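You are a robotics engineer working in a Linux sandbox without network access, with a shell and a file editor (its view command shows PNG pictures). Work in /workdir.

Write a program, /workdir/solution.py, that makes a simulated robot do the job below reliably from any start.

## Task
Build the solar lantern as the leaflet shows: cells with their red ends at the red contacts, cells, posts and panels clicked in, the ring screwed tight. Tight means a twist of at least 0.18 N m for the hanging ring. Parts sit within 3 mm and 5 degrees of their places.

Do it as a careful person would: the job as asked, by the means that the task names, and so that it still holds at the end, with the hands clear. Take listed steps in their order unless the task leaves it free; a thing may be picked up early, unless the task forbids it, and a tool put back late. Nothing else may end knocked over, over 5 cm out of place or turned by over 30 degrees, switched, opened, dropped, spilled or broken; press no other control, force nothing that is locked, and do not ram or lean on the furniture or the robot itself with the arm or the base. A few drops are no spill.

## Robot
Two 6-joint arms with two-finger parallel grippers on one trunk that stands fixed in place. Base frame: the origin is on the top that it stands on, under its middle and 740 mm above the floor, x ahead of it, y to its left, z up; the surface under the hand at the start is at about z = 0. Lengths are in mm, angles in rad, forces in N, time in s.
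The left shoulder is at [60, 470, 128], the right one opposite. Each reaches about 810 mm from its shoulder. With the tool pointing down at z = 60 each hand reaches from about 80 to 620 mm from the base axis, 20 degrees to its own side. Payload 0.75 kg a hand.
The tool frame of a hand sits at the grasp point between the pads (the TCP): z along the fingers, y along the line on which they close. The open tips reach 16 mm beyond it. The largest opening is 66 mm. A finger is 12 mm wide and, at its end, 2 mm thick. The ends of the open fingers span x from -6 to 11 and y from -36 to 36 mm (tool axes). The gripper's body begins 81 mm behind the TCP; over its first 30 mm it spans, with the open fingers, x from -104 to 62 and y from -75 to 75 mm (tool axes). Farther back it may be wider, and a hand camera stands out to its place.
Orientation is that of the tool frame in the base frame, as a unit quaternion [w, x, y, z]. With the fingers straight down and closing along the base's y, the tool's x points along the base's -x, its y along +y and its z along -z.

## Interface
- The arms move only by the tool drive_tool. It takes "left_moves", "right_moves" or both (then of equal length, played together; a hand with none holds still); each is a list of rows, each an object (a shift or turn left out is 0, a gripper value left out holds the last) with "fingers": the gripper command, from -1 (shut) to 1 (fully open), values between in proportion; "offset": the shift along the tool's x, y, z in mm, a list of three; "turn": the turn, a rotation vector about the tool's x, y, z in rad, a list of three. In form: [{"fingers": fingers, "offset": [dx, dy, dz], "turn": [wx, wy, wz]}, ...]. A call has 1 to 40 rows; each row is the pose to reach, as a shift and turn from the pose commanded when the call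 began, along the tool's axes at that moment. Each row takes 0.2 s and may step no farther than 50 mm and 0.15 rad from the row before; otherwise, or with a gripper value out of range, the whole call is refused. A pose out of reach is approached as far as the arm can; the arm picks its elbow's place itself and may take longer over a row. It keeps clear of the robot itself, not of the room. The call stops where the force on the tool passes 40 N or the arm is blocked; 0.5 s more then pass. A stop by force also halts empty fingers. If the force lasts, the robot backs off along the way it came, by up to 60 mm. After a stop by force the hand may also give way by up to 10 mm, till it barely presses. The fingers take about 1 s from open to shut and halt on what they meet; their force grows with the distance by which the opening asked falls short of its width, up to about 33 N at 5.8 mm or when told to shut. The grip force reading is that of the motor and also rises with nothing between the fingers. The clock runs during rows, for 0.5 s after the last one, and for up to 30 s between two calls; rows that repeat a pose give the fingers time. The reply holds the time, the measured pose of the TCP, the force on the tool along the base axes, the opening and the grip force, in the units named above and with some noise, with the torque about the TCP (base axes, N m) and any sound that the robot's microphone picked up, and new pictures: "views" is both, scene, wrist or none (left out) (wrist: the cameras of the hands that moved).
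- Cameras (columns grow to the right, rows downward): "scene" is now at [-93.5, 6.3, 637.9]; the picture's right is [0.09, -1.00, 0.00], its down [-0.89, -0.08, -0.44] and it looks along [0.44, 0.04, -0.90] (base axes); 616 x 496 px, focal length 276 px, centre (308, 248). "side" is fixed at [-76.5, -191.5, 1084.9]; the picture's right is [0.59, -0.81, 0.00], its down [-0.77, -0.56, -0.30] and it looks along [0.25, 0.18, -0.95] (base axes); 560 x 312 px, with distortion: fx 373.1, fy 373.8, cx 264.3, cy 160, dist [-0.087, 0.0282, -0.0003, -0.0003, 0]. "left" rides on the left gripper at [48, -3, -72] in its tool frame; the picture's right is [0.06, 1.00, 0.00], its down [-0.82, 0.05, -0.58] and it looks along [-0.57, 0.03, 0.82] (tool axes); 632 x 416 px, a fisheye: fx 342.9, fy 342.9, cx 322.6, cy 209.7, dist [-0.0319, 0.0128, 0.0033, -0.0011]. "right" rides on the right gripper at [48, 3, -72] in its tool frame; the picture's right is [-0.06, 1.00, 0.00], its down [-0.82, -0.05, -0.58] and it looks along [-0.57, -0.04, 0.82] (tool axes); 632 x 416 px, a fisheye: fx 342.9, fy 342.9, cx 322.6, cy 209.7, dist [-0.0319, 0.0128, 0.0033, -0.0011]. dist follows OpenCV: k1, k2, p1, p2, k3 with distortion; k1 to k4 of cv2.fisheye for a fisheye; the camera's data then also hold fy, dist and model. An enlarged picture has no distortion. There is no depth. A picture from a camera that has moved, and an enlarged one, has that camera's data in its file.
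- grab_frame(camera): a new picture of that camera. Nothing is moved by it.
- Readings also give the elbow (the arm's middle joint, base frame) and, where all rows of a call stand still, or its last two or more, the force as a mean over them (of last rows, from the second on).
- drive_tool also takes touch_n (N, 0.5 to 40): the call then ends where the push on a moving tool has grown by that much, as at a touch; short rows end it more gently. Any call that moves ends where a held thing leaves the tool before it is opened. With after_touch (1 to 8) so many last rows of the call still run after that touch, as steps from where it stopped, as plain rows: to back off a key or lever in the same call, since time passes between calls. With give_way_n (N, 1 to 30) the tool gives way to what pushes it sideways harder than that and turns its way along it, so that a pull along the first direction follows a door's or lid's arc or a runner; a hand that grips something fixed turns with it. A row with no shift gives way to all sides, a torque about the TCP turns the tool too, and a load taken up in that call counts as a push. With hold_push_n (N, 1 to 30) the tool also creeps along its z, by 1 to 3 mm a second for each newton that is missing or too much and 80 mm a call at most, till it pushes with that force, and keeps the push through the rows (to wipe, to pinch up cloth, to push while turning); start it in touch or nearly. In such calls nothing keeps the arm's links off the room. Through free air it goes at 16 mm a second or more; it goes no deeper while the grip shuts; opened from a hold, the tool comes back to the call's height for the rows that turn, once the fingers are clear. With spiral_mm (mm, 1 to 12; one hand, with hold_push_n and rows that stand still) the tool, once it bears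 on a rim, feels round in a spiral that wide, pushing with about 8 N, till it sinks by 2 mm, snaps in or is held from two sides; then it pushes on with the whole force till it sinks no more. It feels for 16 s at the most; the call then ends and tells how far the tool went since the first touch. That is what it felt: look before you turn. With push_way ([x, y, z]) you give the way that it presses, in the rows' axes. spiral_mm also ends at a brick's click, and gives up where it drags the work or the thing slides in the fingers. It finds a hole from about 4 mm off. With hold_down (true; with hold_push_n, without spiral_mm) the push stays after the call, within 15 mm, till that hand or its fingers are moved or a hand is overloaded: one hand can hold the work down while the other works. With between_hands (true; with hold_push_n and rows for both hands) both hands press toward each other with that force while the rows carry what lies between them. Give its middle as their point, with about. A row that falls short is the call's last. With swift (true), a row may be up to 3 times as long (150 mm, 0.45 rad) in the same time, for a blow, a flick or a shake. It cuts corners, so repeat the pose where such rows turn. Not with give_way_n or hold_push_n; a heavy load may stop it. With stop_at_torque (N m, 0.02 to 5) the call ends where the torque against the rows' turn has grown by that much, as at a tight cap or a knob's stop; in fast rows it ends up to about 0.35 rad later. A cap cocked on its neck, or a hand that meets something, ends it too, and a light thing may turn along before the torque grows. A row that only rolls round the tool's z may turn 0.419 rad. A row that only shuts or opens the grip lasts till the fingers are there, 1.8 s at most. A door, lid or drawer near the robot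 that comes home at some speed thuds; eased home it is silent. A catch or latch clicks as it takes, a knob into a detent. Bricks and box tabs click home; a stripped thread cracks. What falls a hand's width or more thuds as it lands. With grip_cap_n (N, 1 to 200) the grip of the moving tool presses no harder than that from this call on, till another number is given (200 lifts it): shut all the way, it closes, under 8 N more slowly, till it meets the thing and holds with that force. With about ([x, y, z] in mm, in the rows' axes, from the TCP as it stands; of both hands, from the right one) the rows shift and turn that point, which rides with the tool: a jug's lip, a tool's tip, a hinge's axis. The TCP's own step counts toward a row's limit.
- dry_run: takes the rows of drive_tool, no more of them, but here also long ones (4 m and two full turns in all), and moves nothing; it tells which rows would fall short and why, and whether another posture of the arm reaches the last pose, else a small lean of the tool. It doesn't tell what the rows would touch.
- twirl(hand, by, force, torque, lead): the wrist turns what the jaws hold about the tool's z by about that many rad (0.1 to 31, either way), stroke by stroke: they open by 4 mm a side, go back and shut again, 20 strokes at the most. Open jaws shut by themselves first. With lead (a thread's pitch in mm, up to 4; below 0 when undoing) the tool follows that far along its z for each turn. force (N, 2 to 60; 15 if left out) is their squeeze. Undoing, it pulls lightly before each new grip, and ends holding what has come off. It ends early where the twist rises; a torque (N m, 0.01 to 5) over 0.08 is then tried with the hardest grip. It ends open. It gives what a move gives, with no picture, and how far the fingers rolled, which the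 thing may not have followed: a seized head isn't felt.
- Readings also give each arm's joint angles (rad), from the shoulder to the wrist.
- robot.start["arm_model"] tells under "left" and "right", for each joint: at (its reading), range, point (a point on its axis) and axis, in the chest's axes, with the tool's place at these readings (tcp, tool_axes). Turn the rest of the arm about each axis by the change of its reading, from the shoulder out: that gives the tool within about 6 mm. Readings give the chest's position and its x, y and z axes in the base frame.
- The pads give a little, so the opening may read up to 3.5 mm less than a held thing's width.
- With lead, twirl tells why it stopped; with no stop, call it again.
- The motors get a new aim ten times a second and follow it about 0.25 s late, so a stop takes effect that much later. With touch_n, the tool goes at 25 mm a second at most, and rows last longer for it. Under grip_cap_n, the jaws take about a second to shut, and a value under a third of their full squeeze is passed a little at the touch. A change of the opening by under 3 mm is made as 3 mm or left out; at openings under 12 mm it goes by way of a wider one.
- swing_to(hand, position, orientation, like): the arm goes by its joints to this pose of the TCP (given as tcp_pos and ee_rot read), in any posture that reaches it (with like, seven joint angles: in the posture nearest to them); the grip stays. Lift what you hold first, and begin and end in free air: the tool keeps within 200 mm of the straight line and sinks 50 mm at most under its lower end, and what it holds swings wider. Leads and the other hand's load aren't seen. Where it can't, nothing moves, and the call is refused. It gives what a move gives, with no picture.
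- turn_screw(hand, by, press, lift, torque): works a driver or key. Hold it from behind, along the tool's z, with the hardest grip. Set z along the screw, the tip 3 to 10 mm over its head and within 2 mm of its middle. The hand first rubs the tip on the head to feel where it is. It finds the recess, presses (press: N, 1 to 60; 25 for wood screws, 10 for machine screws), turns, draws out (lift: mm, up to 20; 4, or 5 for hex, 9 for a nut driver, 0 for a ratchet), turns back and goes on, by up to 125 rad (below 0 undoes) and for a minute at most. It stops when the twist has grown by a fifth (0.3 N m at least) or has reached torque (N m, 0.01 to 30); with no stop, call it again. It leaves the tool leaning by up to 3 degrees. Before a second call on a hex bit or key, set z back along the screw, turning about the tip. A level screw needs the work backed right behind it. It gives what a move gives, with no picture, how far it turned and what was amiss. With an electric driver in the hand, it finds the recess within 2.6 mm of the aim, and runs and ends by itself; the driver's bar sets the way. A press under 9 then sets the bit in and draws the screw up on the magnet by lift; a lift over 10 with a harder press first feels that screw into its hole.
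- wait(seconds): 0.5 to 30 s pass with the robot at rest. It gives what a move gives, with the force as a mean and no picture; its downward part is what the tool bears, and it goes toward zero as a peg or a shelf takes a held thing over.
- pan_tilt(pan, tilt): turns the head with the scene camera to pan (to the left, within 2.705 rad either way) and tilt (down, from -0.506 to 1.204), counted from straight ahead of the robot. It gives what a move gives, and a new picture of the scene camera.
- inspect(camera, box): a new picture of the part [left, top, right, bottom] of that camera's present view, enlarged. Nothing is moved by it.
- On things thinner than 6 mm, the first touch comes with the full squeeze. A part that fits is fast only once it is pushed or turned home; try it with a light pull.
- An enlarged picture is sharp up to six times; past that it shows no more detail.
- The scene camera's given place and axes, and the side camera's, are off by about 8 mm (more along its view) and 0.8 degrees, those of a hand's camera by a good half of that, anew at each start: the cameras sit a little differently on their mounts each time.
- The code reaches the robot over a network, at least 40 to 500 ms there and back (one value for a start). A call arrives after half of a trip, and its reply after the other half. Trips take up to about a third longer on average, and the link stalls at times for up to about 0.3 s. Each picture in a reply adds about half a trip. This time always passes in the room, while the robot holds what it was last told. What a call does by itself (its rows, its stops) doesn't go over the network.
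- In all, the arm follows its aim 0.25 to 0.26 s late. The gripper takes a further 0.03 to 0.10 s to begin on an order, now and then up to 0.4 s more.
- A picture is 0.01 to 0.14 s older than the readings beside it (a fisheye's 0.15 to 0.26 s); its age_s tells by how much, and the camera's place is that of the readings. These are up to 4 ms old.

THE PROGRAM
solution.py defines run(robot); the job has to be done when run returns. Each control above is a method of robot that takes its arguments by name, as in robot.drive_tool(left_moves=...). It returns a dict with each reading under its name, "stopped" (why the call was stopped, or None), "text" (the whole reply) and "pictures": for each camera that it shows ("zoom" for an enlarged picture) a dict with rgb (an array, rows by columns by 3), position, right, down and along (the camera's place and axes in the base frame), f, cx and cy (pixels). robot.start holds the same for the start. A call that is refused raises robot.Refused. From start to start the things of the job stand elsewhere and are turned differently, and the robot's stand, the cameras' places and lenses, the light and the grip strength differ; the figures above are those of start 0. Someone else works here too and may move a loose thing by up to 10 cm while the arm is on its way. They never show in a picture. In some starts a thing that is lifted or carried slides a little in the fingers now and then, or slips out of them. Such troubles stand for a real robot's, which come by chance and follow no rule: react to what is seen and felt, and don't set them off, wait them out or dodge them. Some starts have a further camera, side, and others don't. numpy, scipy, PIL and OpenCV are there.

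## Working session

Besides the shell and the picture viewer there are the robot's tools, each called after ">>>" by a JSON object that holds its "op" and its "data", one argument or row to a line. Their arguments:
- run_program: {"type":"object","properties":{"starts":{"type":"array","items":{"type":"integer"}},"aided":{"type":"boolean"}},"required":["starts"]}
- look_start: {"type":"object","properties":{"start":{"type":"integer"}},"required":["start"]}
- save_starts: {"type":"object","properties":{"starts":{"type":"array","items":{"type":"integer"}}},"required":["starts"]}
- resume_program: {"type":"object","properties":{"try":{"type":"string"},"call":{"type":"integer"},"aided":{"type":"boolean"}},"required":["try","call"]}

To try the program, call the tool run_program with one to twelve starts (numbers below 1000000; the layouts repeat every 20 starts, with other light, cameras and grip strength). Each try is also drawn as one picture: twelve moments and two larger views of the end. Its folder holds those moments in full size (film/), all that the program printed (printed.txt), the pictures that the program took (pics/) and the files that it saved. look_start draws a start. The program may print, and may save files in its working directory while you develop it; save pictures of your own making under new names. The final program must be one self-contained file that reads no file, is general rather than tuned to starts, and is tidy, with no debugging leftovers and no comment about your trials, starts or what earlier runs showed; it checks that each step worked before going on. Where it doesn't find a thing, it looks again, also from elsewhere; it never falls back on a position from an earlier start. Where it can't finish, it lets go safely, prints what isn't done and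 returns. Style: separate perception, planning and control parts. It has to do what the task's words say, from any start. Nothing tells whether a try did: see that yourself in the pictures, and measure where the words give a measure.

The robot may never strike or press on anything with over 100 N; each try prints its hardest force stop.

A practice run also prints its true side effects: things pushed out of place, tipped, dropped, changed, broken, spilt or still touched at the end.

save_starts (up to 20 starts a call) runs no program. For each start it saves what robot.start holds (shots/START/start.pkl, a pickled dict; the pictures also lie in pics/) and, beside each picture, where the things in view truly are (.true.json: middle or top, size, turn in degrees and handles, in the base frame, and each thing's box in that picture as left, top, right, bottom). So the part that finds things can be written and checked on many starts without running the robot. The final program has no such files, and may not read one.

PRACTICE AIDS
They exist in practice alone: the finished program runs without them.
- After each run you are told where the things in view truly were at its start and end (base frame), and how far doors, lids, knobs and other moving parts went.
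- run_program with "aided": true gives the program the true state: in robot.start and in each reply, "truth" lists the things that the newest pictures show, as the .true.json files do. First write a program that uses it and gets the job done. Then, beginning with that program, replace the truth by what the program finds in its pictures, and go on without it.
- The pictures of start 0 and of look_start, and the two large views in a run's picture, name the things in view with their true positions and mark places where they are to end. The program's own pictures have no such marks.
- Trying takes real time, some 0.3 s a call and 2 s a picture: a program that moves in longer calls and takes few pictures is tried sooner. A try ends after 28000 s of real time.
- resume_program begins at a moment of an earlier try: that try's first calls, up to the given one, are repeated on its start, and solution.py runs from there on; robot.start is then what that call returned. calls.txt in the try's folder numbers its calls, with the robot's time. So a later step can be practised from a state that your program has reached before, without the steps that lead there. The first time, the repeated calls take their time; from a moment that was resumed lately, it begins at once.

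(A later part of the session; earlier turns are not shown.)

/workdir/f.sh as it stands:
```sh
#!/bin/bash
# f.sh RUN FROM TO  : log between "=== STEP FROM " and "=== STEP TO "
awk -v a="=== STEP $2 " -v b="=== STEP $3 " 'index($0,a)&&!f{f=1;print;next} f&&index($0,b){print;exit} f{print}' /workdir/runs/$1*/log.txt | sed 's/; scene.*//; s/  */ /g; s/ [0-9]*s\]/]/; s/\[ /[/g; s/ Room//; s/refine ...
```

>>> {"op": "run_program", "data": {
  "starts": [57,58,59,60],
  "aided": true
}}

```text
start 57: the program ran to its end; ended at 1251 s after 751 calls; force stops 0; side effects: none; picture: runs/041_start57/film.png
truly, at the start (base frame, mm): lantern base middle [205.0, -22.0, 80.0], turned -93.0 degrees; lantern deck middle [105.0, -210.0, 22.0], turned -90.0 degrees; led column middle [255.0, -330.0, 36.0], turned -90.0 degrees; mirror cone middle [195.0, -330.0, 15.0], turned -90.0 degrees; wide frosted pane middle [201.0, 339.0, 50.0], turned -86.0 degrees; narrow frosted pane middle [208.0, 229.0, 50.0], turned -86.0 degrees; wide frosted pane middle [261.0, 343.0, 50.0], turned -86.0 degrees; narrow frosted pane middle [268.0, 233.0, 50.0], turned -86.0 degrees; lantern roof middle [230.0, -210.0, 20.0], turned -90.0 degrees; red seal middle [130.0, -330.0, 12.0], turned -90.0 degrees; lantern cell middle [40.0, 328.0, 20.0], turned -86.0 degrees; lantern cell middle [47.0, 218.0, 20.0], turned -86.0 degrees; corner post middle [118.0, 353.0, 55.0], turned -86.0 degrees; corner post middle [122.0, 303.0, 55.0], turned -86.0 degrees; corner post middle [125.0, 254.0, 55.0], turned -86.0 degrees; corner post middle [129.0, 204.0, 55.0], turned -86.0 degrees
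truly, at the end (base frame, mm): lantern base middle [203.0, 27.0, 80.0], turned -92.0 degrees; lantern deck middle [361.0, 200.0, 16.0], turned 176.0 degrees; led column middle [415.0, 292.0, 11.0], turned -137.0 degrees; mirror cone middle [387.0, 455.0, 7.0], turned 87.0 degrees; wide frosted pane middle [202.0, 339.0, 49.0], turned -86.0 degrees; narrow frosted pane middle [209.0, 229.0, 49.0], turned -86.0 degrees; wide frosted pane middle [261.0, 343.0, 50.0], turned -86.0 degrees; narrow frosted pane middle [269.0, 233.0, 49.0], turned -86.0 degrees; lantern roof middle [230.0, -210.0, 20.0], turned -90.0 degrees; red seal middle [130.0, -330.0, 12.0], turned -90.0 degrees; lantern cell middle [184.0, 28.0, 15.0], turned -92.0 degrees; lantern cell middle [226.0, 26.0, 15.0], turned -93.0 degrees; corner post middle [212.0, 272.0, 14.0], turned 56.0 degrees; corner post middle [88.0, 82.0, 47.0], turned -176.0 degrees; corner post middle [37.0, -91.0, 6.0], turned 118.0 degrees; corner post middle [314.0, 168.0, 57.0], turned 176.0 degrees
Step 2: the cell slipped out of the fingers.
Step 2: the grip missed the cell.
Step 4: the LED column slipped out of the fingers.
Step 5: the mirror cone slipped out of the fingers.
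Step 6: the post slipped out of the fingers.
Step 7: the post slipped out of the fingers.
Step 8: the post slipped out of the fingers.
Step 8: the post is not where it was seen.
Step 8: the post is not where it was seen.
Step 8: the lantern is not where it was seen.
Step 8: the lantern is not in sight.
Step 8: the lantern is not in sight.
Step 8: the lantern is not in sight.
Step 8: the lantern is not in sight.
Step 8: the lantern is not in sight.
Step 8: the lantern is not in sight.
done 7 unheard 0

start 58: the program ran to its end; ended at 589 s after 318 calls; force stops 0; side effects: none; picture: runs/041_start58/film.png
truly, at the start (base frame, mm): lantern base middle [218.0, 17.0, 80.0], turned -72.0 degrees; lantern deck middle [105.0, -210.0, 22.0], turned -90.0 degrees; led column middle [255.0, -330.0, 36.0], turned -90.0 degrees; mirror cone middle [195.0, -330.0, 15.0], turned -90.0 degrees; wide frosted pane middle [203.0, 337.0, 50.0], turned -92.0 degrees; narrow frosted pane middle [199.0, 227.0, 50.0], turned -92.0 degrees; wide frosted pane middle [263.0, 335.0, 50.0], turned -92.0 degrees; narrow frosted pane middle [259.0, 225.0, 50.0], turned -92.0 degrees; lantern roof middle [230.0, -210.0, 20.0], turned -90.0 degrees; red seal middle [130.0, -330.0, 12.0], turned -90.0 degrees; lantern cell middle [42.0, 343.0, 20.0], turned -92.0 degrees; lantern cell middle [38.0, 233.0, 20.0], turned -92.0 degrees; corner post middle [123.0, 360.0, 55.0], turned -92.0 degrees; corner post middle [121.0, 310.0, 55.0], turned -92.0 degrees; corner post middle [119.0, 260.0, 55.0], turned -92.0 degrees; corner post middle [117.0, 210.0, 55.0], turned -92.0 degrees
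truly, at the end (base frame, mm): lantern base middle [205.0, 24.0, 80.0], turned -71.0 degrees; lantern deck middle [105.0, -210.0, 22.0], turned -90.0 degrees; led column middle [255.0, -330.0, 36.0], turned -90.0 degrees; mirror cone middle [195.0, -330.0, 15.0], turned -90.0 degrees; wide frosted pane middle [204.0, 337.0, 50.0], turned -92.0 degrees; narrow frosted pane middle [200.0, 227.0, 50.0], turned -92.0 degrees; wide frosted pane middle [264.0, 335.0, 50.0], turned -92.0 degrees; narrow frosted pane middle [260.0, 225.0, 50.0], turned -92.0 degrees; lantern roof middle [230.0, -210.0, 20.0], turned -90.0 degrees; red seal middle [130.0, -330.0, 12.0], turned -90.0 degrees; lantern cell middle [41.0, 322.0, 20.0], turned -90.0 degrees; lantern cell middle [226.0, 32.0, 15.0], turned -71.0 degrees; corner post middle [123.0, 360.0, 55.0], turned -92.0 degrees; corner post middle [121.0, 310.0, 55.0], turned -92.0 degrees; corner post middle [119.0, 260.0, 55.0], turned -92.0 degrees; corner post middle [117.0, 210.0, 55.0], turned -92.0 degrees
Step 2: the cell slipped out of the fingers.
Step 2: the grip missed the cell.
Step 2: the grip missed the cell.
Step 2: the arm was at the end of its reach.
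Step 2: the arm was at the end of its reach.
Step 2: the arm was at the end of its reach.
Step 2: the arm was at the end of its reach.
Step 2: the arm was at the end of its reach.
Step 2: the arm was at the end of its reach.
Step 2: the arm was at the end of its reach.
done 1 unheard 0

start 59: the program ran to its end; ended at 1351 s after 761 calls; force stops 0; side effects: none; picture: runs/041_start59/film.png
truly, at the start (base frame, mm): lantern base middle [215.0, 23.0, 80.0], turned -89.0 degrees; lantern deck middle [105.0, -210.0, 22.0], turned -90.0 degrees; led column middle [255.0, -330.0, 36.0], turned -90.0 degrees; mirror cone middle [195.0, -330.0, 15.0], turned -90.0 degrees; wide frosted pane middle [209.0, 334.0, 50.0], turned -88.0 degrees; narrow frosted pane middle [213.0, 224.0, 50.0], turned -88.0 degrees; wide frosted pane middle [269.0, 336.0, 50.0], turned -88.0 degrees; narrow frosted pane middle [272.0, 226.0, 50.0], turned -88.0 degrees; lantern roof middle [230.0, -210.0, 20.0], turned -90.0 degrees; red seal middle [130.0, -330.0, 12.0], turned -90.0 degrees; lantern cell middle [48.0, 329.0, 20.0], turned -88.0 degrees; lantern cell middle [51.0, 219.0, 20.0], turned -88.0 degrees; corner post middle [127.0, 352.0, 55.0], turned -88.0 degrees; corner post middle [129.0, 302.0, 55.0], turned -88.0 degrees; corner post middle [130.0, 252.0, 55.0], turned -88.0 degrees; corner post middle [132.0, 202.0, 55.0], turned -88.0 degrees
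truly, at the end (base frame, mm): lantern base middle [215.0, 24.0, 80.0], turned -89.0 degrees; lantern deck middle [216.0, 23.0, 38.0], turned -89.0 degrees; led column middle [216.0, 24.0, 80.0], turned 135.0 degrees; mirror cone middle [217.0, 23.0, 115.0], turned 112.0 degrees; wide frosted pane middle [211.0, 334.0, 49.0], turned -88.0 degrees; narrow frosted pane middle [213.0, 224.0, 50.0], turned -88.0 degrees; wide frosted pane middle [270.0, 336.0, 50.0], turned -88.0 degrees; narrow frosted pane middle [273.0, 226.0, 50.0], turned -88.0 degrees; lantern roof middle [230.0, -210.0, 20.0], turned -90.0 degrees; red seal middle [130.0, -330.0, 12.0], turned -90.0 degrees; lantern cell middle [195.0, 24.0, 15.0], turned -89.0 degrees; lantern cell middle [237.0, 24.0, 16.0], turned -89.0 degrees; corner post middle [152.0, 362.0, 14.0], turned -126.0 degrees; corner post middle [252.0, 70.0, 78.0], turned -89.0 degrees; corner post middle [181.0, -23.0, 78.0], turned -89.0 degrees; corner post middle [253.0, -22.0, 78.0], turned -90.0 degrees
Step 2: the cell slipped out of the fingers.
Step 2: the grip missed the cell.
Step 4: the LED column slipped out of the fingers.
Step 5: the mirror cone slipped out of the fingers.
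Step 6: the post slipped out of the fingers.
Step 7: the post slipped out of the fingers.
Step 8: the post slipped out of the fingers.
Step 9: the post slipped out of the fingers.
Step 9: the arm was at the end of its reach.
Step 9: the arm was at the end of its reach.
Step 9: the arm was at the end of its reach.
Step 9: the arm was at the end of its reach.
Step 9: the arm was at the end of its reach.
Step 9: the arm was at the end of its reach.
Step 9: the arm was at the end of its reach.
Step 9: the arm was at the end of its reach.
Step 9: the arm was at the end of its reach.
done 8 unheard 0

start 60: the program ran to its end; ended at 637 s after 414 calls; force stops 0; side effects: none; picture: runs/041_start60/film.png
truly, at the start (base frame, mm): lantern base middle [192.0, -27.0, 80.0], turned -71.0 degrees; lantern deck middle [105.0, -210.0, 22.0], turned -90.0 degrees; led column middle [255.0, -330.0, 36.0], turned -90.0 degrees; mirror cone middle [195.0, -330.0, 15.0], turned -90.0 degrees; wide frosted pane middle [213.0, 332.0, 50.0], turned -89.0 degrees; narrow frosted pane middle [214.0, 222.0, 50.0], turned -89.0 degrees; wide frosted pane middle [273.0, 333.0, 50.0], turned -89.0 degrees; narrow frosted pane middle [274.0, 223.0, 50.0], turned -89.0 degrees; lantern roof middle [230.0, -210.0, 20.0], turned -90.0 degrees; red seal middle [130.0, -330.0, 12.0], turned -90.0 degrees; lantern cell middle [52.0, 330.0, 20.0], turned -89.0 degrees; lantern cell middle [53.0, 220.0, 20.0], turned -89.0 degrees; corner post middle [131.0, 351.0, 55.0], turned -89.0 degrees; corner post middle [132.0, 301.0, 55.0], turned -89.0 degrees; corner post middle [133.0, 251.0, 55.0], turned -89.0 degrees; corner post middle [133.0, 201.0, 55.0], turned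 -89.0 degrees
truly, at the end (base frame, mm): lantern base middle [203.0, 23.0, 80.0], turned -72.0 degrees; lantern deck middle [204.0, 24.0, 38.0], turned 109.0 degrees; led column middle [349.0, -324.0, 11.0], turned 177.0 degrees; mirror cone middle [195.0, -330.0, 15.0], turned -90.0 degrees; wide frosted pane middle [213.0, 332.0, 50.0], turned -89.0 degrees; narrow frosted pane middle [215.0, 222.0, 50.0], turned -89.0 degrees; wide frosted pane middle [273.0, 333.0, 50.0], turned -89.0 degrees; narrow frosted pane middle [275.0, 223.0, 50.0], turned -89.0 degrees; lantern roof middle [230.0, -210.0, 20.0], turned -90.0 degrees; red seal middle [130.0, -330.0, 12.0], turned -90.0 degrees; lantern cell middle [184.0, 17.0, 16.0], turned -71.0 degrees; lantern cell middle [224.0, 30.0, 15.0], turned -72.0 degrees; corner post middle [131.0, 351.0, 55.0], turned -89.0 degrees; corner post middle [132.0, 301.0, 55.0], turned -89.0 degrees; corner post middle [133.0, 251.0, 55.0], turned -89.0 degrees; corner post middle [133.0, 201.0, 55.0], turned -89.0 degrees
Step 2: the cell slipped out of the fingers.
Step 2: the grip missed the cell.
Step 4: the LED column slipped out of the fingers.
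Step 4: there is no way to take the LED column to its seat.
Step 4: there is no way to take the LED column to its seat.
Step 4: there is no way to take the LED column to its seat.
Step 4: there is no way to take the LED column to its seat.
Step 4: there is no way to take the LED column to its seat.
Step 4: there is no way to take the LED column to its seat.
Step 4: there is no way to take the LED column to its seat.
Step 4: there is no way to take the LED column to its seat.
Step 4: there is no way to take the LED column to its seat.
done 3 unheard 0
```

```bash
cd /workdir; grep -a "DROP\|LANDED" runs/041*/log.txt | sed 's/runs.041_start//; s/.log.txt//; s/  */ /g; s/\.0//g' | cut -c1-330
```

```text
57:[168 277s] DROP cell row 5 (52.4,243.1,84.8 y-87.5 l3.8)
57:[177 284s] LANDED [([40, 317, 19], -84, 113, [5, 33]), ([224, 26, 15], -94, 5, [5, 25])] seen ['(40.8,314,19.7 y-83.8 l4.9)']
57:[325 513s] DROP LED column row 5 (263,-306.5,91.3 y103.3 l2.5)
57:[334 519s] LANDED [([254, -330, 36], -89, 0, [8, 64])] seen ['(257,-331.4,7.9 y-0.5 l1)']
57:[395 612s] DROP mirror cone row 11 (232.8,-205.4,84.4 y-60.2 l5.7)
57:[404 620s] LANDED [([225, -246, 27], -43, 5, [17, 36])] seen ['(227.7,-247,18.6 y-0.5 l3.6)']
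57:[462 705s] DROP post row 4 (130.2,200.4,110.4 y93.8 l0.7)
57:[470 711s] LANDED [([118, 353, 55], -86, 0, [9, 102]), ([122, 303, 55], -86, 0, [9, 102]), ([125, 254, 55], -86, 0, [9, 102]), ([129, 204, 55], -86, 0, [9, 102])] seen ['(126.8,252.9,8.8 y3.4 l0.6)', '(119.6,352.2,8.9 y4.8 l0.3)', '(130.6,201,9 y94.1 l0)', '(123.3,302.5,8.8 y5 l0.5)']
57:[524 794s] DROP post row 10 (145.1,163.6,164 y92.1 l0.2)
57:[533 801s] LANDED [([118, 353, 55], -86, 0, [9, 102]), ([120, 313, 56], -86, 13, [9, 102]), ([150, 251, 14], 12, 90, [8, 20]), ([237, -21, 78], -93, 0, [31, 124])] seen ['(119.6,352.2,8.9 y4.8 l0.3)', '(124,304.8,9 y4 l6.6)', '(120,353,9 y6 l1.4)']
57:[596 902s] DROP post row 9 (168.9,240.1,141.1 y91.1 l0.3)
57:[605 908s] LANDED [([212, 272, 14], 56, 90, [8, 20]), ([166, -17, 78], -93, 0, [31, 124]), ([150, 251, 14], 12, 90, [8, 20]), ([238, -21, 78], -93, 0, [31, 124])] seen ['(142.4,296.8,10 y-90.2 l89.1)']
58:[170 314s] DROP cell row 3 (37.9,322.7,106.7 y-91.7 l2)
58:[178 322s] LANDED [([41, 322, 20], -90, 5, [8, 31]), ([226, 32, 15], -71, 7, [5, 25])] seen ['(37.9,322.8,20 y-91.9 l0)']
59:[145 276s] DROP cell row 3 (48.8,280.7,77.7 y-88.4 l3.8)
59:[154 284s] LANDED [([49, 318, 19], -89, 4, [8, 30]), ([238, 23, 16], -89, 8, [5, 27])] seen ['(47.1,317.9,19.7 y-88.9 l5.1)']
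59:[299 532s] DROP LED column row 7 (283.6,-269.1,103.6 y-158.6 l6.4)
59:[308 538s] LANDED [([263, -316, 36], -106, 0, [8, 64])] seen ['(263.6,-315.4,7.7 y-15.9 l0.9)']
59:[366 634s] DROP mirror cone row 10 (234.3,-188.7,91.4 y156 l8.5)
59:[375 642s] LANDED [([231, -249, 26], -98, 2, [19, 34])] seen []
59:[452 773s] DROP post row 11 (175.8,127.9,184.3 y92.2 l0.4)
59:[461 780s] LANDED [([127, 352, 55], -88, 0, [9, 102]), ([129, 302, 55], -88, 0, [9, 102]), ([131, 252, 55], -88, 0, [9, 102]), ([148, 218, 14], -84, 90, [8, 20])] seen ['(129.4,253.3,8.8 y2.3 l0.6)', '(125.6,352.6,8.8 y2.1 l0.3)', '(127.7,302.9,8.8 y3.1 l0.4)', '(151.5,173.5,10 y-103.5 l89.6)']
59:[545 955s] DROP post row 14 (168.5,85.1,169 y91.9 l0.4)
59:[554 963s] LANDED [([127, 352, 55], -88, 0, [9, 102]), ([129, 302, 55], -88, 0, [9, 102]), ([158, 143, 47], -88, 0, [0, 93]), ([254, -21, 78], -89, 0, [31, 124])] seen ['(125.6,352.6,8.8 y2.1 l0.3)', '(127.7,302.9,8.8 y3.1 l0.4)', '(154,142.4,8.9 y3 l1.1)']
59:[615 1067s] DROP post row 6 (173.2,203.8,68.9 y91.8 l0.2)
59:[624 1074s] LANDED [([127, 352, 55], -88, 0, [9, 102]), ([147, 261, 55], -88, 0, [8, 101]), ([182, -23, 78], -88, 0, [31, 124]), ([254, -21, 78], -89, 0, [31, 124])] seen ['(125.6,352.6,8.8 y2.1 l0.3)', '(145.5,262.1,9 y1.4 l0.6)']
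59:[683 1173s] DROP post row 6 (155.6,251.4,77 y91.8 l0.2)
59:[692 1180s] LANDED [([152, 362, 14], -126, 90, [8, 20]), ([252, 70, 78], -89, 0, [31, 124]), ([181, -23, 78], -89, 0, [31, 124]), ([253, -22, 78], -90, 0, [31, 124])] seen ['(162.5,320.2,10.1 y109.9 l90.8)']
60:[310 513s] DROP LED column row 10 (277.6,-232.9,117.6 y130.8 l4.9)
60:[319 519s] LANDED [([349, -324, 11], 177, 90, [-3, 26])] seen ['(349.7,-296.3,12.1 y-4.3 l89.7)']
```

```bash
cd /workdir && W=230 ./f.sh 041_start58 1r2 1r6 "withdraw\|confirm" | cut -c1-250 | tail -42; W=250 ./f.sh 041_start59 8r1 8r4 "withdraw\|confirm" | tail -32
```

```text
[225] found 0 of 0 [94, 95, 96] 
[225] === STEP 1 call 225 real 272 setbacks 4
[225] > install cell (0.0,-21.0,14.6 y0.0 l0.0)
[225] > fetch cell (0.0,-21.0,14.6 y0.0 l0.0)
[225] > take cell Grasp
[225] > grasp cell Grasp
[226] < travel (28.0,341.2,74.2 y89.9 l167.7) miss [-0.29 0.95 0.84][0.12 -0.21 0.18] F[0.5 -4.6 0.7] w35.9
[227] > locate left cell
[230] track cell [97, 98] 0.92/286 0.93/114 | 0.94/293 0.92/112 | 0.92/288 0.93/113 | 0.93/290 0.91/109 => -0.2 -0.1 0.3 |0.1 1.2 0.1
[230] < locate 0.37 
[232] < slide (32.6,338.5,50.4 y90.2 l168.1) miss [0.57 0.39 0.3 ][0.11 0.13 0.04] F[-1. -0.8 3.8] w29.7
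[233] CALL drive_tool None ["left hand out of reach, approached as far as the arm can: row 1 (row 1: the arm would meet the robot's body; short by 4.0 mm and 0.0 rad)"]
[233] ! slide the arm was at the end of its reach
[233] ! grasp the arm was at the end of its reach
[233] ! take the arm was at the end of its reach
[233] ! fetch the arm was at the end of its reach
[233] ! install the arm was at the end of its reach
[233] === STEP 1r5 call 233
[233] > recover
[236] < slide (27.6,341.2,79.7 y90.3 l168.2) miss [0.69 0.04 -0.08][-0.07 -0.11 -0.1 ] F[2.4 -0.6 -3.9] w35.9
[237] < travel (340.0,423.1,240.0 y170.5 l180.0) miss [0.32 -0.16 -0.63][0.12 0.13 -0.04] F[-4.6 0.3 -3.2] w35.9
[237] > find_lantern
[238] track base [99] 0.83/776 | 0.83/777 | 0.83/779 => 0.0 0.0 -0.1 |-0.0 0.0 0.0
[238] > survey
[241] found 0 of 0 [100, 101, 102] 
[241] === STEP 1 call 241 real 289 setbacks 5
[241] > install cell (0.0,-21.0,14.6 y0.0 l0.0)
[241] > fetch cell (0.0,-21.0,14.6 y0.0 l0.0)
[241] > take cell Grasp
[241] > grasp cell Grasp
[242] < travel (31.6,340.3,75.5 y90.2 l171.7) miss [0.35 0.89 0.63][0.1 0.14 -0.07] F[1.6 -1.6 2.9] w35.9
[243] > locate left cell
[246] track cell [103, 104] 0.93/292 0.95/127 => -0.0 0.1 -0.1 |0.1 -0.5 -0.1
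[246] < locate 0.13 
[248] < slide (34.9,338.8,50.5 y90.1 l171.4) miss [0.01 0.52 1.29][0.13 0.11 0.18] F[-1.4 -1.1 1.6] w29.7
[249] CALL drive_tool None ["left hand out of reach, approached as far as the arm can: row 1 (row 1: the arm would meet the robot's body; short by 4.0 mm and 0.0 rad)"]
[249] ! slide the arm was at the end of its reach
[249] ! grasp the arm was at the end of its reach
[249] ! take the arm was at the end of its reach
[249] ! fetch the arm was at the end of its reach
[249] ! install the arm was at the end of its reach
[249] === STEP 1r6 call 249
[703] > survey
[706] found 0 of 0 [249, 250, 251] 
[706] === STEP 8 call 706 real 835 setbacks 2
[706] > install post (-46.0,-36.0,30.6 y0.0 l0.0)
[706] > fetch post (-46.0,-36.0,30.6 y0.0 l0.0)
[706] > take post Grasp
[706] > grasp post Grasp
[707] CALL drive_tool None ["left hand out of reach, approached as far as the arm can: row 12 (row 12: the arm would meet the robot's body; short by 11.0 mm and 0.0 rad)"]
[707] ! travel the arm was at the end of its reach
[707] ! grasp the arm was at the end of its reach
[707] ! take the arm was at the end of its reach
[707] ! fetch the arm was at the end of its reach
[707] ! install the arm was at the end of its reach
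[707] === STEP 8r3 call 707
[707] > recover
[709] < travel (340.0,423.1,240.0 y170.5 l180.0) miss [0.05 -0.55 -0.01][0.16 0.24 -0.23] F[-3.9 0.8 -3.3] w66.0
[709] > find_lantern
[710] track deck [252] 0.91/770 | 0.91/770 | 0.91/770 => 0.0 0.1 -0.2 |0.0 -0.0 0.0
[710] > survey
[713] found 0 of 0 [253, 254, 255] 
[713] === STEP 8 call 713 real 848 setbacks 3
[713] > install post (-46.0,-36.0,30.6 y0.0 l0.0)
[713] > fetch post (-46.0,-36.0,30.6 y0.0 l0.0)
[713] > take post Grasp
[713] > grasp post Grasp
[714] CALL drive_tool None ["left hand out of reach, approached as far as the arm can: row 12 (row 12: the arm would meet the robot's body; short by 7.0 mm and 0.0 rad)"]
[714] ! travel the arm was at the end of its reach
[714] ! grasp the arm was at the end of its reach
[714] ! take the arm was at the end of its reach
[714] ! fetch the arm was at the end of its reach
[714] ! install the arm was at the end of its reach
[714] === STEP 8r4 call 714
```

```bash
cd /workdir && ls && wc -l src/*.py && cat src/h_job.py
```

```text
base0.py
build.py
dev.py
ds
e1.py
e2.py
e3.py
e4.py
e5.py
e6.py
ed.py
f.sh
jl.py
lg.sh
log.txt
mont.py
off.py
old
ov.py
p0.txt
p1.txt
pic.py
pics
runs
shots
solution.py
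src
src_bak_036
src_bak_037
src_bak_038
src_bak_039
start0
t_a.py
t_cal.py
t_col.py
t_col2.py
t_col3.py
t_dim.py
t_f2.py
t_f3.py
t_f4.py
t_find.py
t_finger.py
t_grip.py
t_j.py
t_l.py
t_leaf.py
t_ly.py
t_m.py
t_mod.py
t_n.py
t_pl2.py
t_pl3.py
t_pl4.py
t_plan.py
t_route.py
t_se.py
t_sl.py
t_st.py
t_tip.py
t_tr.py
t_tw.py
t_why.py
v
x_cal.py
x_drop.py
x_job.py
x_t.py
x_tiles.py
z_dev.py
   223 src/a_geom.py
   240 src/b_kit.py
   383 src/c_track.py
   256 src/d_find.py
   444 src/e_kin.py
   219 src/f_arm.py
   313 src/g_bench.py
   412 src/h_job.py
  2490 total


# ---------------------------------------------------------------- the job

PATIENCE = 10           # setbacks in a row before the job is given up
TIGHT = 0.28            # N m more than it takes to run the ring down
PITCH = 1.0             # mm a turn
FIRMEST = 33.0          # N, short of the force at which the arm stops itself
PROBES = [np.zeros(3)] * 2 + [rot_z(a) @ [r, 0, 0] for r in (0.8, 1.5) for a in (0, 180, 90, -90)]


class Builder:
    """Takes the leaflet's steps in turn, and picks up the thread after a setback."""

    def __init__(self, bench):
        self.bench = bench
        self.done = self.setbacks = self.probes = 0
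        self.unheard = 0    # clicks that are still owed after all pressing
        self.twists = []

    def build(self):
        while self.done < len(STEPS) and self.setbacks < PATIENCE:
            try:
                if self.setbacks:
                    self.recover()
                if not self.bench.ready:
                    self.bench.prepare(self.setbacks)
                self.install(*STEPS[self.done])
                self.done, self.setbacks, self.probes = self.done + 1, 0, 0
            except Setback as setback:
                print(f"Step {self.done + 1}: {setback}.")
                self.setbacks += 1

    def finish(self):
        """Set down whatever is still held, and clear the hands."""
        for hand in self.bench.hands:
            for action in (self.put_away, self.withdraw, self.bench.park):
                with contextlib.suppress(Setback):
                    action(hand)

    def recover(self):
        bench = self.bench
        for hand in bench.hands:
            part = hand.load
            if part and part.kind in PANES:
                if self.setbacks % 2:
                    self.square_up(hand)
            elif part and (part is bench.base or self.setbacks % 3 == 0):
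                self.put_away(hand)
            if not hand.load:
                self.withdraw(hand)
                bench.park(hand)
            elif self.setbacks > 1 or part.kind in PANES:
                with contextlib.suppress(Setback):
                    self.draw_out(hand)
                    bench.park(hand)
        if bench.ready:
            bench.find_lantern()
            if not any(hand.load for hand in bench.hands):
                bench.survey()
                bench.check_seat(*STEPS[self.done])

    def withdraw(self, hand):
        """Back an empty hand away from whatever it is close to."""
        arm = self.bench.arms[hand]
        if not hand.load and self.bench.room(hand).clearance(hand.pieces(hand.tool.pose)) < 12:
            arm.jaws(hand.width + 6)
            with contextlib.suppress(Setback):
                arm.slide(backed(hand.tool.pose, 30))

    def put_away(self, hand):
        """Set a held part down on the bare work top."""
        bench, part = self.bench, hand.load
        if part is bench.base:
            self.set_down(hand, flat(*part.pose.p[:2], BASE.rest, part.pose.yaw))
        elif part:
            self.carry(hand, self.resting_place(hand))

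    def resting_place(self, hand):
        self.draw_out(hand)
        place = plan_rest(hand, self.bench.room(hand), self.bench.spots(hand.load))
        if not place:
            raise Setback(f"there is no room to set the {hand.load.kind.name} down")
        return place

    def square_up(self, hand):
        """Stand a held pane on the work top and ease the grip, so that it settles upright between the fingers."""
        arm, pane = self.bench.arms[hand], hand.load
        hand.pinch.local = PINCH
        place = self.resting_place(hand)
        arm.travel(self.bench.room(hand), place.raised(30) @ hand.grip)
        arm.slide(place.raised(3) @ hand.grip, 5.0, free=False)
        arm.jaws(pane.kind.width + 5)
        arm.settle(place @ hand.grip, FINGERTIP)
        arm.jaws(0)
        pane.place(flat(*pane.pose.p[:2], 0, pane.pose.yaw))
        arm.slide(hand.tool.pose.raised(15))

    def install(self, kind, seat):
        bench = self.bench
        part = bench.seated(kind, seat)
        if not part:
            hand = next((hand for hand in bench.hands if hand.load), None) or self.fetch(kind, seat)
            part = hand.load
            self.fasten(hand, self.insert(hand, seat))
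        elif kind is RING and not self.tight():
            self.fasten(self.regrip(part), part.local)
        self.secure(part)

    def stand_lantern(self):
        """Set the lantern where both hands reach it with ease."""
        bench, base = self.bench, self.bench.base
        stand = plan_stand(base, bench.surroundings(base) + bench.trays)
        if gap(stand, base.pose)[0] < 12 or bench.lantern([ROOF]):
            return
        hand = bench.nearest_hand(base.pose.p)
        room = Room([body for body in bench.fixtures + bench.parts if body is not base])
        grasp = plan_grasp(hand, room, base, ways_to_take(hand, room, base, BASE.grips), stand, 0)
        if grasp:
            self.grasp(base, grasp)
            arm = bench.arms[hand]
            arm.slide(hand.tool.pose.raised(9), free=False)
            arm.slide(stand.raised(9) @ hand.grip, 6.0, free=False)
            self.set_down(hand, stand)
            views = [bench.look(hand, corners_of([base])), bench.scene.view(corners_of([base]))]
            bench.fit_lantern([(view, bench.lantern()) for view in views], 6.0, {})

    def fetch(self, kind, seat):
        """Take up a part, in a grip that serves to fit it. Returns the hand."""
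        bench = self.bench
        self.stand_lantern()
        if not bench.loose(kind):
            bench.search(kind)
        part = min(bench.loose(kind), key=lambda part: abs(part.pose.p[1]))
        if bench.lost.pop(kind, None) is not None and kind not in PANES:
            bench.examine(part)
        for _ in range(3):
            situation = bench.hands, Room(bench.surroundings(part)), part, bench.base.pose @ seat
            grasp = plan_fitting(*situation)
            if grasp:
                self.take(part, grasp)
                return grasp.hand
            detour = plan_detour(*situation, bench.spots(part)) or plan_turn(*situation, bench.spots(part))
            if not detour:
                break
            self.take(part, detour)
            self.carry(detour.hand, detour.put)
        bench.snags = []
        bench.lose(part)
        raise Setback(f"there is no way to take the {kind.name} to its seat")

    def regrip(self, part):
        """Take hold of a part where it sits. Returns the hand."""
        bench = self.bench
        grasp = plan_fitting(bench.hands, Room(bench.surroundings(part)), part, part.pose)
        if not grasp:
            raise Setback(f"there is no way to take hold of the {part.kind.name}")
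        self.grasp(part, grasp)
        return grasp.hand

    def grasp(self, part, grasp):
        bench, hand, kind = self.bench, grasp.hand, part.kind
        arm = bench.arms[hand]
        bench.make_way(hand)
        part.local = part.local @ grasp.take
        for _ in range(3):
            arm.travel(bench.room(hand), backed(part.pose @ grasp.grip, 45))
            arm.jaws(WIDEST)
            if bench.locate(hand, part) < 10:
                break
        if ease(hand, Room(bench.surroundings(part)), taking(kind, part.pose @ grasp.grip), 2.0) < 0:
            raise Setback(f"the {kind.name} can't be taken as planned")
        arm.jaws(kind.width + 12)
        goal = part.pose @ grasp.grip
        arm.slide(backed(goal, 20))
        arm.settle(goal, FINGERTIP)
        grip = grasp.grip.nudged(goal.twist_to(hand.tool.pose) * [1, 0, 1, 0, 1, 0])
        if not max(kind.width - 5, 0.5) < arm.jaws(0) < kind.width + 2:
            bench.snags.append(Body(snag_shape(), hand.tool.pose))
            raise Setback(f"the grip missed the {kind.name}")
        hand.hold(part, grip)
        bench.snags = []

    def take(self, part, grasp):
        self.grasp(part, grasp)
        for pose in way_out(grasp.hand, part):
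            self.bench.arms[grasp.hand].slide(pose)
        self.draw_out(grasp.hand)
        if part.kind not in PANES:
            self.bench.check_grip(grasp.hand)

    def draw_out(self, hand):
        """Lift a held part straight up till it is clear of everything, as far as the arm reaches."""
        lifts = [hand.tool.pose.raised(rise) for rise in range(headroom(self.bench.room(hand), hand.load), 0, -5)]
        highest = next(filter(hand.reaches, lifts), None)
        if highest:
            self.bench.arms[hand].slide(highest, free=False)

    def carry(self, hand, place):
        self.bench.arms[hand].travel(self.bench.room(hand), place.raised(10) @ hand.grip)
        self.set_down(hand, place)

    def set_down(self, hand, place):
        arm = self.bench.arms[hand]
        arm.slide(place.raised(3) @ hand.grip, free=False)
        arm.slide(place.raised(-3) @ hand.grip, free=False)
        arm.relax()
        self.let_go(hand, None, Pose([*hand.load.pose.p[:2], place.p[2]], place.R))

    def let_go(self, hand, parent, local):
        arm, part = self.bench.arms[hand], hand.load
        arm.jaws(part.kind.width + (SLACK if part.kind.width > 10 else 8))
        hand.load, part.parent, part.local = None, parent, local
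        arm.slide(backed(hand.tool.pose, 40))
        arm.jaws(part.kind.width + 25)

    def insert(self, hand, seat):
        """Bring the held part down into its seat. Returns the seat, turned as the part lies in it."""
        bench, kind = self.bench, hand.load.kind
        self.draw_out(hand)
        place = plan_approach(hand, bench.room(hand), bench.base.pose @ seat)
        if not place:
            raise Setback(f"the {kind.name} can't be fitted as it is held")
        seat = bench.base.pose.inv() @ place
        bench.arms[hand].travel(bench.room(hand), self.over(hand, seat, kind.entry + kind.hover))
        if not any(self.enter(hand, seat) for _ in range(3)):
            raise Setback(f"the {kind.name} doesn't enter")
        if not any(self.lower(hand, seat) for _ in range(3)):
            raise Setback(f"the {kind.name} doesn't go home")
        return seat

    def over(self, hand, seat, height):
        """The tool's pose that holds its part so high over a seat."""
        return (self.bench.base.pose @ seat).raised(height) @ hand.grip

    def height(self, hand, seat):
        """How high the held part is over a seat."""
        return hand.load.pose.p[2] - (self.bench.base.pose @ seat).p[2]

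    def size_up(self, hand, seat):
        """From over its seat, see how the part lies in the fingers and where the lantern stands."""
        bench, kind = self.bench, hand.load.kind
        if kind in PANES:
            # Beside the lantern, the pane's lower end shows against the bare work top.
            arm, room, outward = bench.arms[hand], bench.room(hand), bench.base.pose.R @ seat.p * [1, 1, 0]
            beside = [hand.tool.pose.shifted(way) for way in (32 * unit(outward), -2 * outward - 40 * unit(outward))]
            route = next(filter(None, (plan_route(hand, room, pose) for pose in beside)), None)
            if route:
                arm.go(route)
            bench.check_pane(hand)
            arm.travel(room, self.over(hand, seat, kind.entry + kind.hover))
        else:
            bench.check_grip(hand)
        bench.sight(hand, 3.0, grip_too=kind not in PANES)

    def enter(self, hand, seat):
        """Aim the held part just over where it meets the lantern, and dip it. Returns whether it went in."""
        bench, kind = self.bench, hand.load.kind
        arm, probe = bench.arms[hand], PROBES[self.probes % len(PROBES)]

        def aim():
            return self.over(hand, seat, kind.entry).shifted(probe), hand.grip.inv().p

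        def entered():
            return kind is PANEL or kind.entry - self.height(hand, seat) > (3.9 if kind in ON_THE_ROD else 2.8)

        self.size_up(hand, seat)
        for _ in range(3):
            arm.hover(*aim(), 11)
            arm.dip(*aim(), 7)
            if bench.sight(hand, 1.0) < 2.5:
                break
        arm.dip(*aim(), 3.5)
        self.probes += 1
        for depth in (4.5, 7):
            arm.dip(*aim(), -depth)
            if entered():
                return True
        if kind in ON_THE_ROD:
            arm.stir(hand.grip.inv().p, 2.2)
            if entered():
                return True
        arm.slide(hand.tool.pose.raised(kind.entry + kind.hover - self.height(hand, seat)), free=False)
        return False

    def lower(self, hand, seat):
        """Take a part that has entered down to its seat. Returns whether it got there."""
        arm, kind = self.bench.arms[hand], hand.load.kind
        # A pane is let go just short of its seat, since pushing it there would lever the posts.
        last = 4 if kind in PANES else -3
        stages = [kind.entry - depth for depth in (12, 35, 70) if 20 < kind.entry - depth < self.height(hand, seat)]
        for height in stages + [10] * (kind.entry > 15):
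            arm.slide(self.over(hand, seat, height), free=False)
            if self.height(hand, seat) > height + 6:
                raise Setback(f"the {kind.name} sticks")
        if kind in (DECK, ROOF):
            self.bench.check_grip(hand)
            self.bench.sight(hand, 1.5)
        arm.slide(self.over(hand, seat, last), free=False)
        self.bench.sight(hand, 1.5)
        arm.relax()
        return self.height(hand, seat) < kind.proud

    def fasten(self, hand, seat):
        """Click or screw the held part in, as it needs, and let go of it."""
        bench, part = self.bench, hand.load
        try:
            if part.kind is RING:
                self.screw(hand)
            elif part.kind in (CELL, POST) and bench.link.clicks <= self.clicks_due():
                self.press_home(hand, hand.grip.inv().p, part.kind.click)
        finally:
            if hand.load:
                pose = bench.base.pose.inv() @ part.pose
                self.let_go(hand, bench.base, flat(0, 0, pose.p[2], pose.yaw) if part.kind is RING else seat)

    def clicks_due(self):
        return sum(part.kind.click > 0 for part in self.bench.lantern()) - self.unheard

    def press_home(self, hand, point, hardest):
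        """Press ever harder till a click is heard."""
        arm, link = self.bench.arms[hand], self.bench.link
        start, snaps, drift = hand.tool.pose(point), link.snaps, np.zeros(2)
        for force in np.arange(6, hardest + 1, 4):
            felt = arm.press(force, point, -1.5 * drift)
            drift = (hand.tool.pose(point) - start)[:2]
            if link.snaps > snaps or felt > FIRMEST or np.linalg.norm(drift) > 4:
                break
        arm.relax()

    def secure(self, latest):
        """If a click is owed, press on the fits till it is heard; the part that was put in last comes first."""
        bench, link = self.bench, self.bench.link
        fits = [part for part in bench.lantern() if part is latest and part.kind.click or part.kind is POST]
        for part in sorted(fits, key=lambda part: np.linalg.norm(part.centre - latest.centre)) * 2:
            if link.clicks < self.clicks_due():
                self.push(part)
        if link.clicks < self.clicks_due() and latest.kind.click and self.setbacks < 4:
            latest.attach(None)
            raise Setback(f"the {latest.kind.name} doesn't click")
        self.unheard += self.clicks_due() - link.clicks

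    def push(self, part):
        """Press on a part, or on what covers it, with the shut fingertips."""
        bench = self.bench
        above = part.centre * [1, 1, 0] + [0, 0, 300]
        point = above - [0, 0, min(cast(bench.lantern(), above + [dx, 0, 0], np.array([[0, 0, -1.0]]))[0][0] for dx in (0, 2))]
        for hand in sorted(bench.hands, key=lambda hand: np.linalg.norm(hand.tool.pose.p - point)):
            arm = bench.arms[hand]
            bench.make_way(hand)
            arm.jaws(0)
            pose = plan_push(hand, bench.room(hand), point)
            if pose:
                arm.travel(bench.room(hand), pose.raised(20))
                arm.settle(pose.raised(5), FINGERTIP)
                arm.slide(pose.raised(-2), free=False)
                if bench.link.clicks < self.clicks_due():
                    self.press_home(hand, FINGERTIP, part.kind.click)
                arm.slide(hand.tool.pose.raised(25))
                return

    def rise(self):
        """By how much the ring's twist has grown over what it takes to run it down."""
        return self.twists[-1] - np.median(self.twists) if self.twists else 0.0

    def tight(self):
        return self.rise() > TIGHT

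    def screw(self, hand):
        """Run the ring down, half a turn to a stroke, and tighten it while pressing the lantern to the work top."""
        arm, start = self.bench.arms[hand], hand.load.pose.p[2]
        turned = bearing = pressed = 0.0
        while not self.tight():
            if turned > 9 * 2 * np.pi or bearing > 2.4:
                raise Setback("the ring doesn't get tight")
            if arm.roll_left() < 0.1:
                self.wind_back(hand, start - PITCH * turned / (2 * np.pi))
                pressed = 0.0
            force, step = (12 + 4 * min(self.setbacks, 3), 0.3) if self.rise() > 0.08 else (4, 0.8)
            if force > pressed:
                arm.press(force, hand.grip.inv().p)
                pressed = force
            step = min(step, arm.roll_left())
            self.twists.append(arm.roll(step, pause=5))
            turned, bearing = turned + step, (bearing + step) * (self.rise() > 0.12)
        arm.relax()
        self.bench.find_lantern()

    def wind_back(self, hand, height):
        """Open, turn back by half a turn, and take the ring again, upright over the lantern's axis."""
        bench, arm, ring = self.bench, self.bench.arms[hand], hand.load
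        arm.relax()
        arm.jaws(50)
        arm.roll(-np.pi)
        bench.follow_lantern()
        place = flat(*bench.base.pose.p[:2], height, ring.pose.yaw)
        hand.hold(ring, RING.grips[0])
        arm.settle(place @ hand.grip, FINGERTIP)
        arm.jaws(0)


def run(robot):
    builder = Builder(Bench(robot))
    builder.build()
    builder.finish()
    undone = [kind.name for kind, _ in STEPS[builder.done:]]
    if undone:
        print("Not done: " + ", ".join(undone) + ".")
    if builder.unheard > 0:
        print(f"{builder.unheard} of the click fits did not take.")
    if not undone and builder.unheard <= 0:
        print("The lantern is built.")
```

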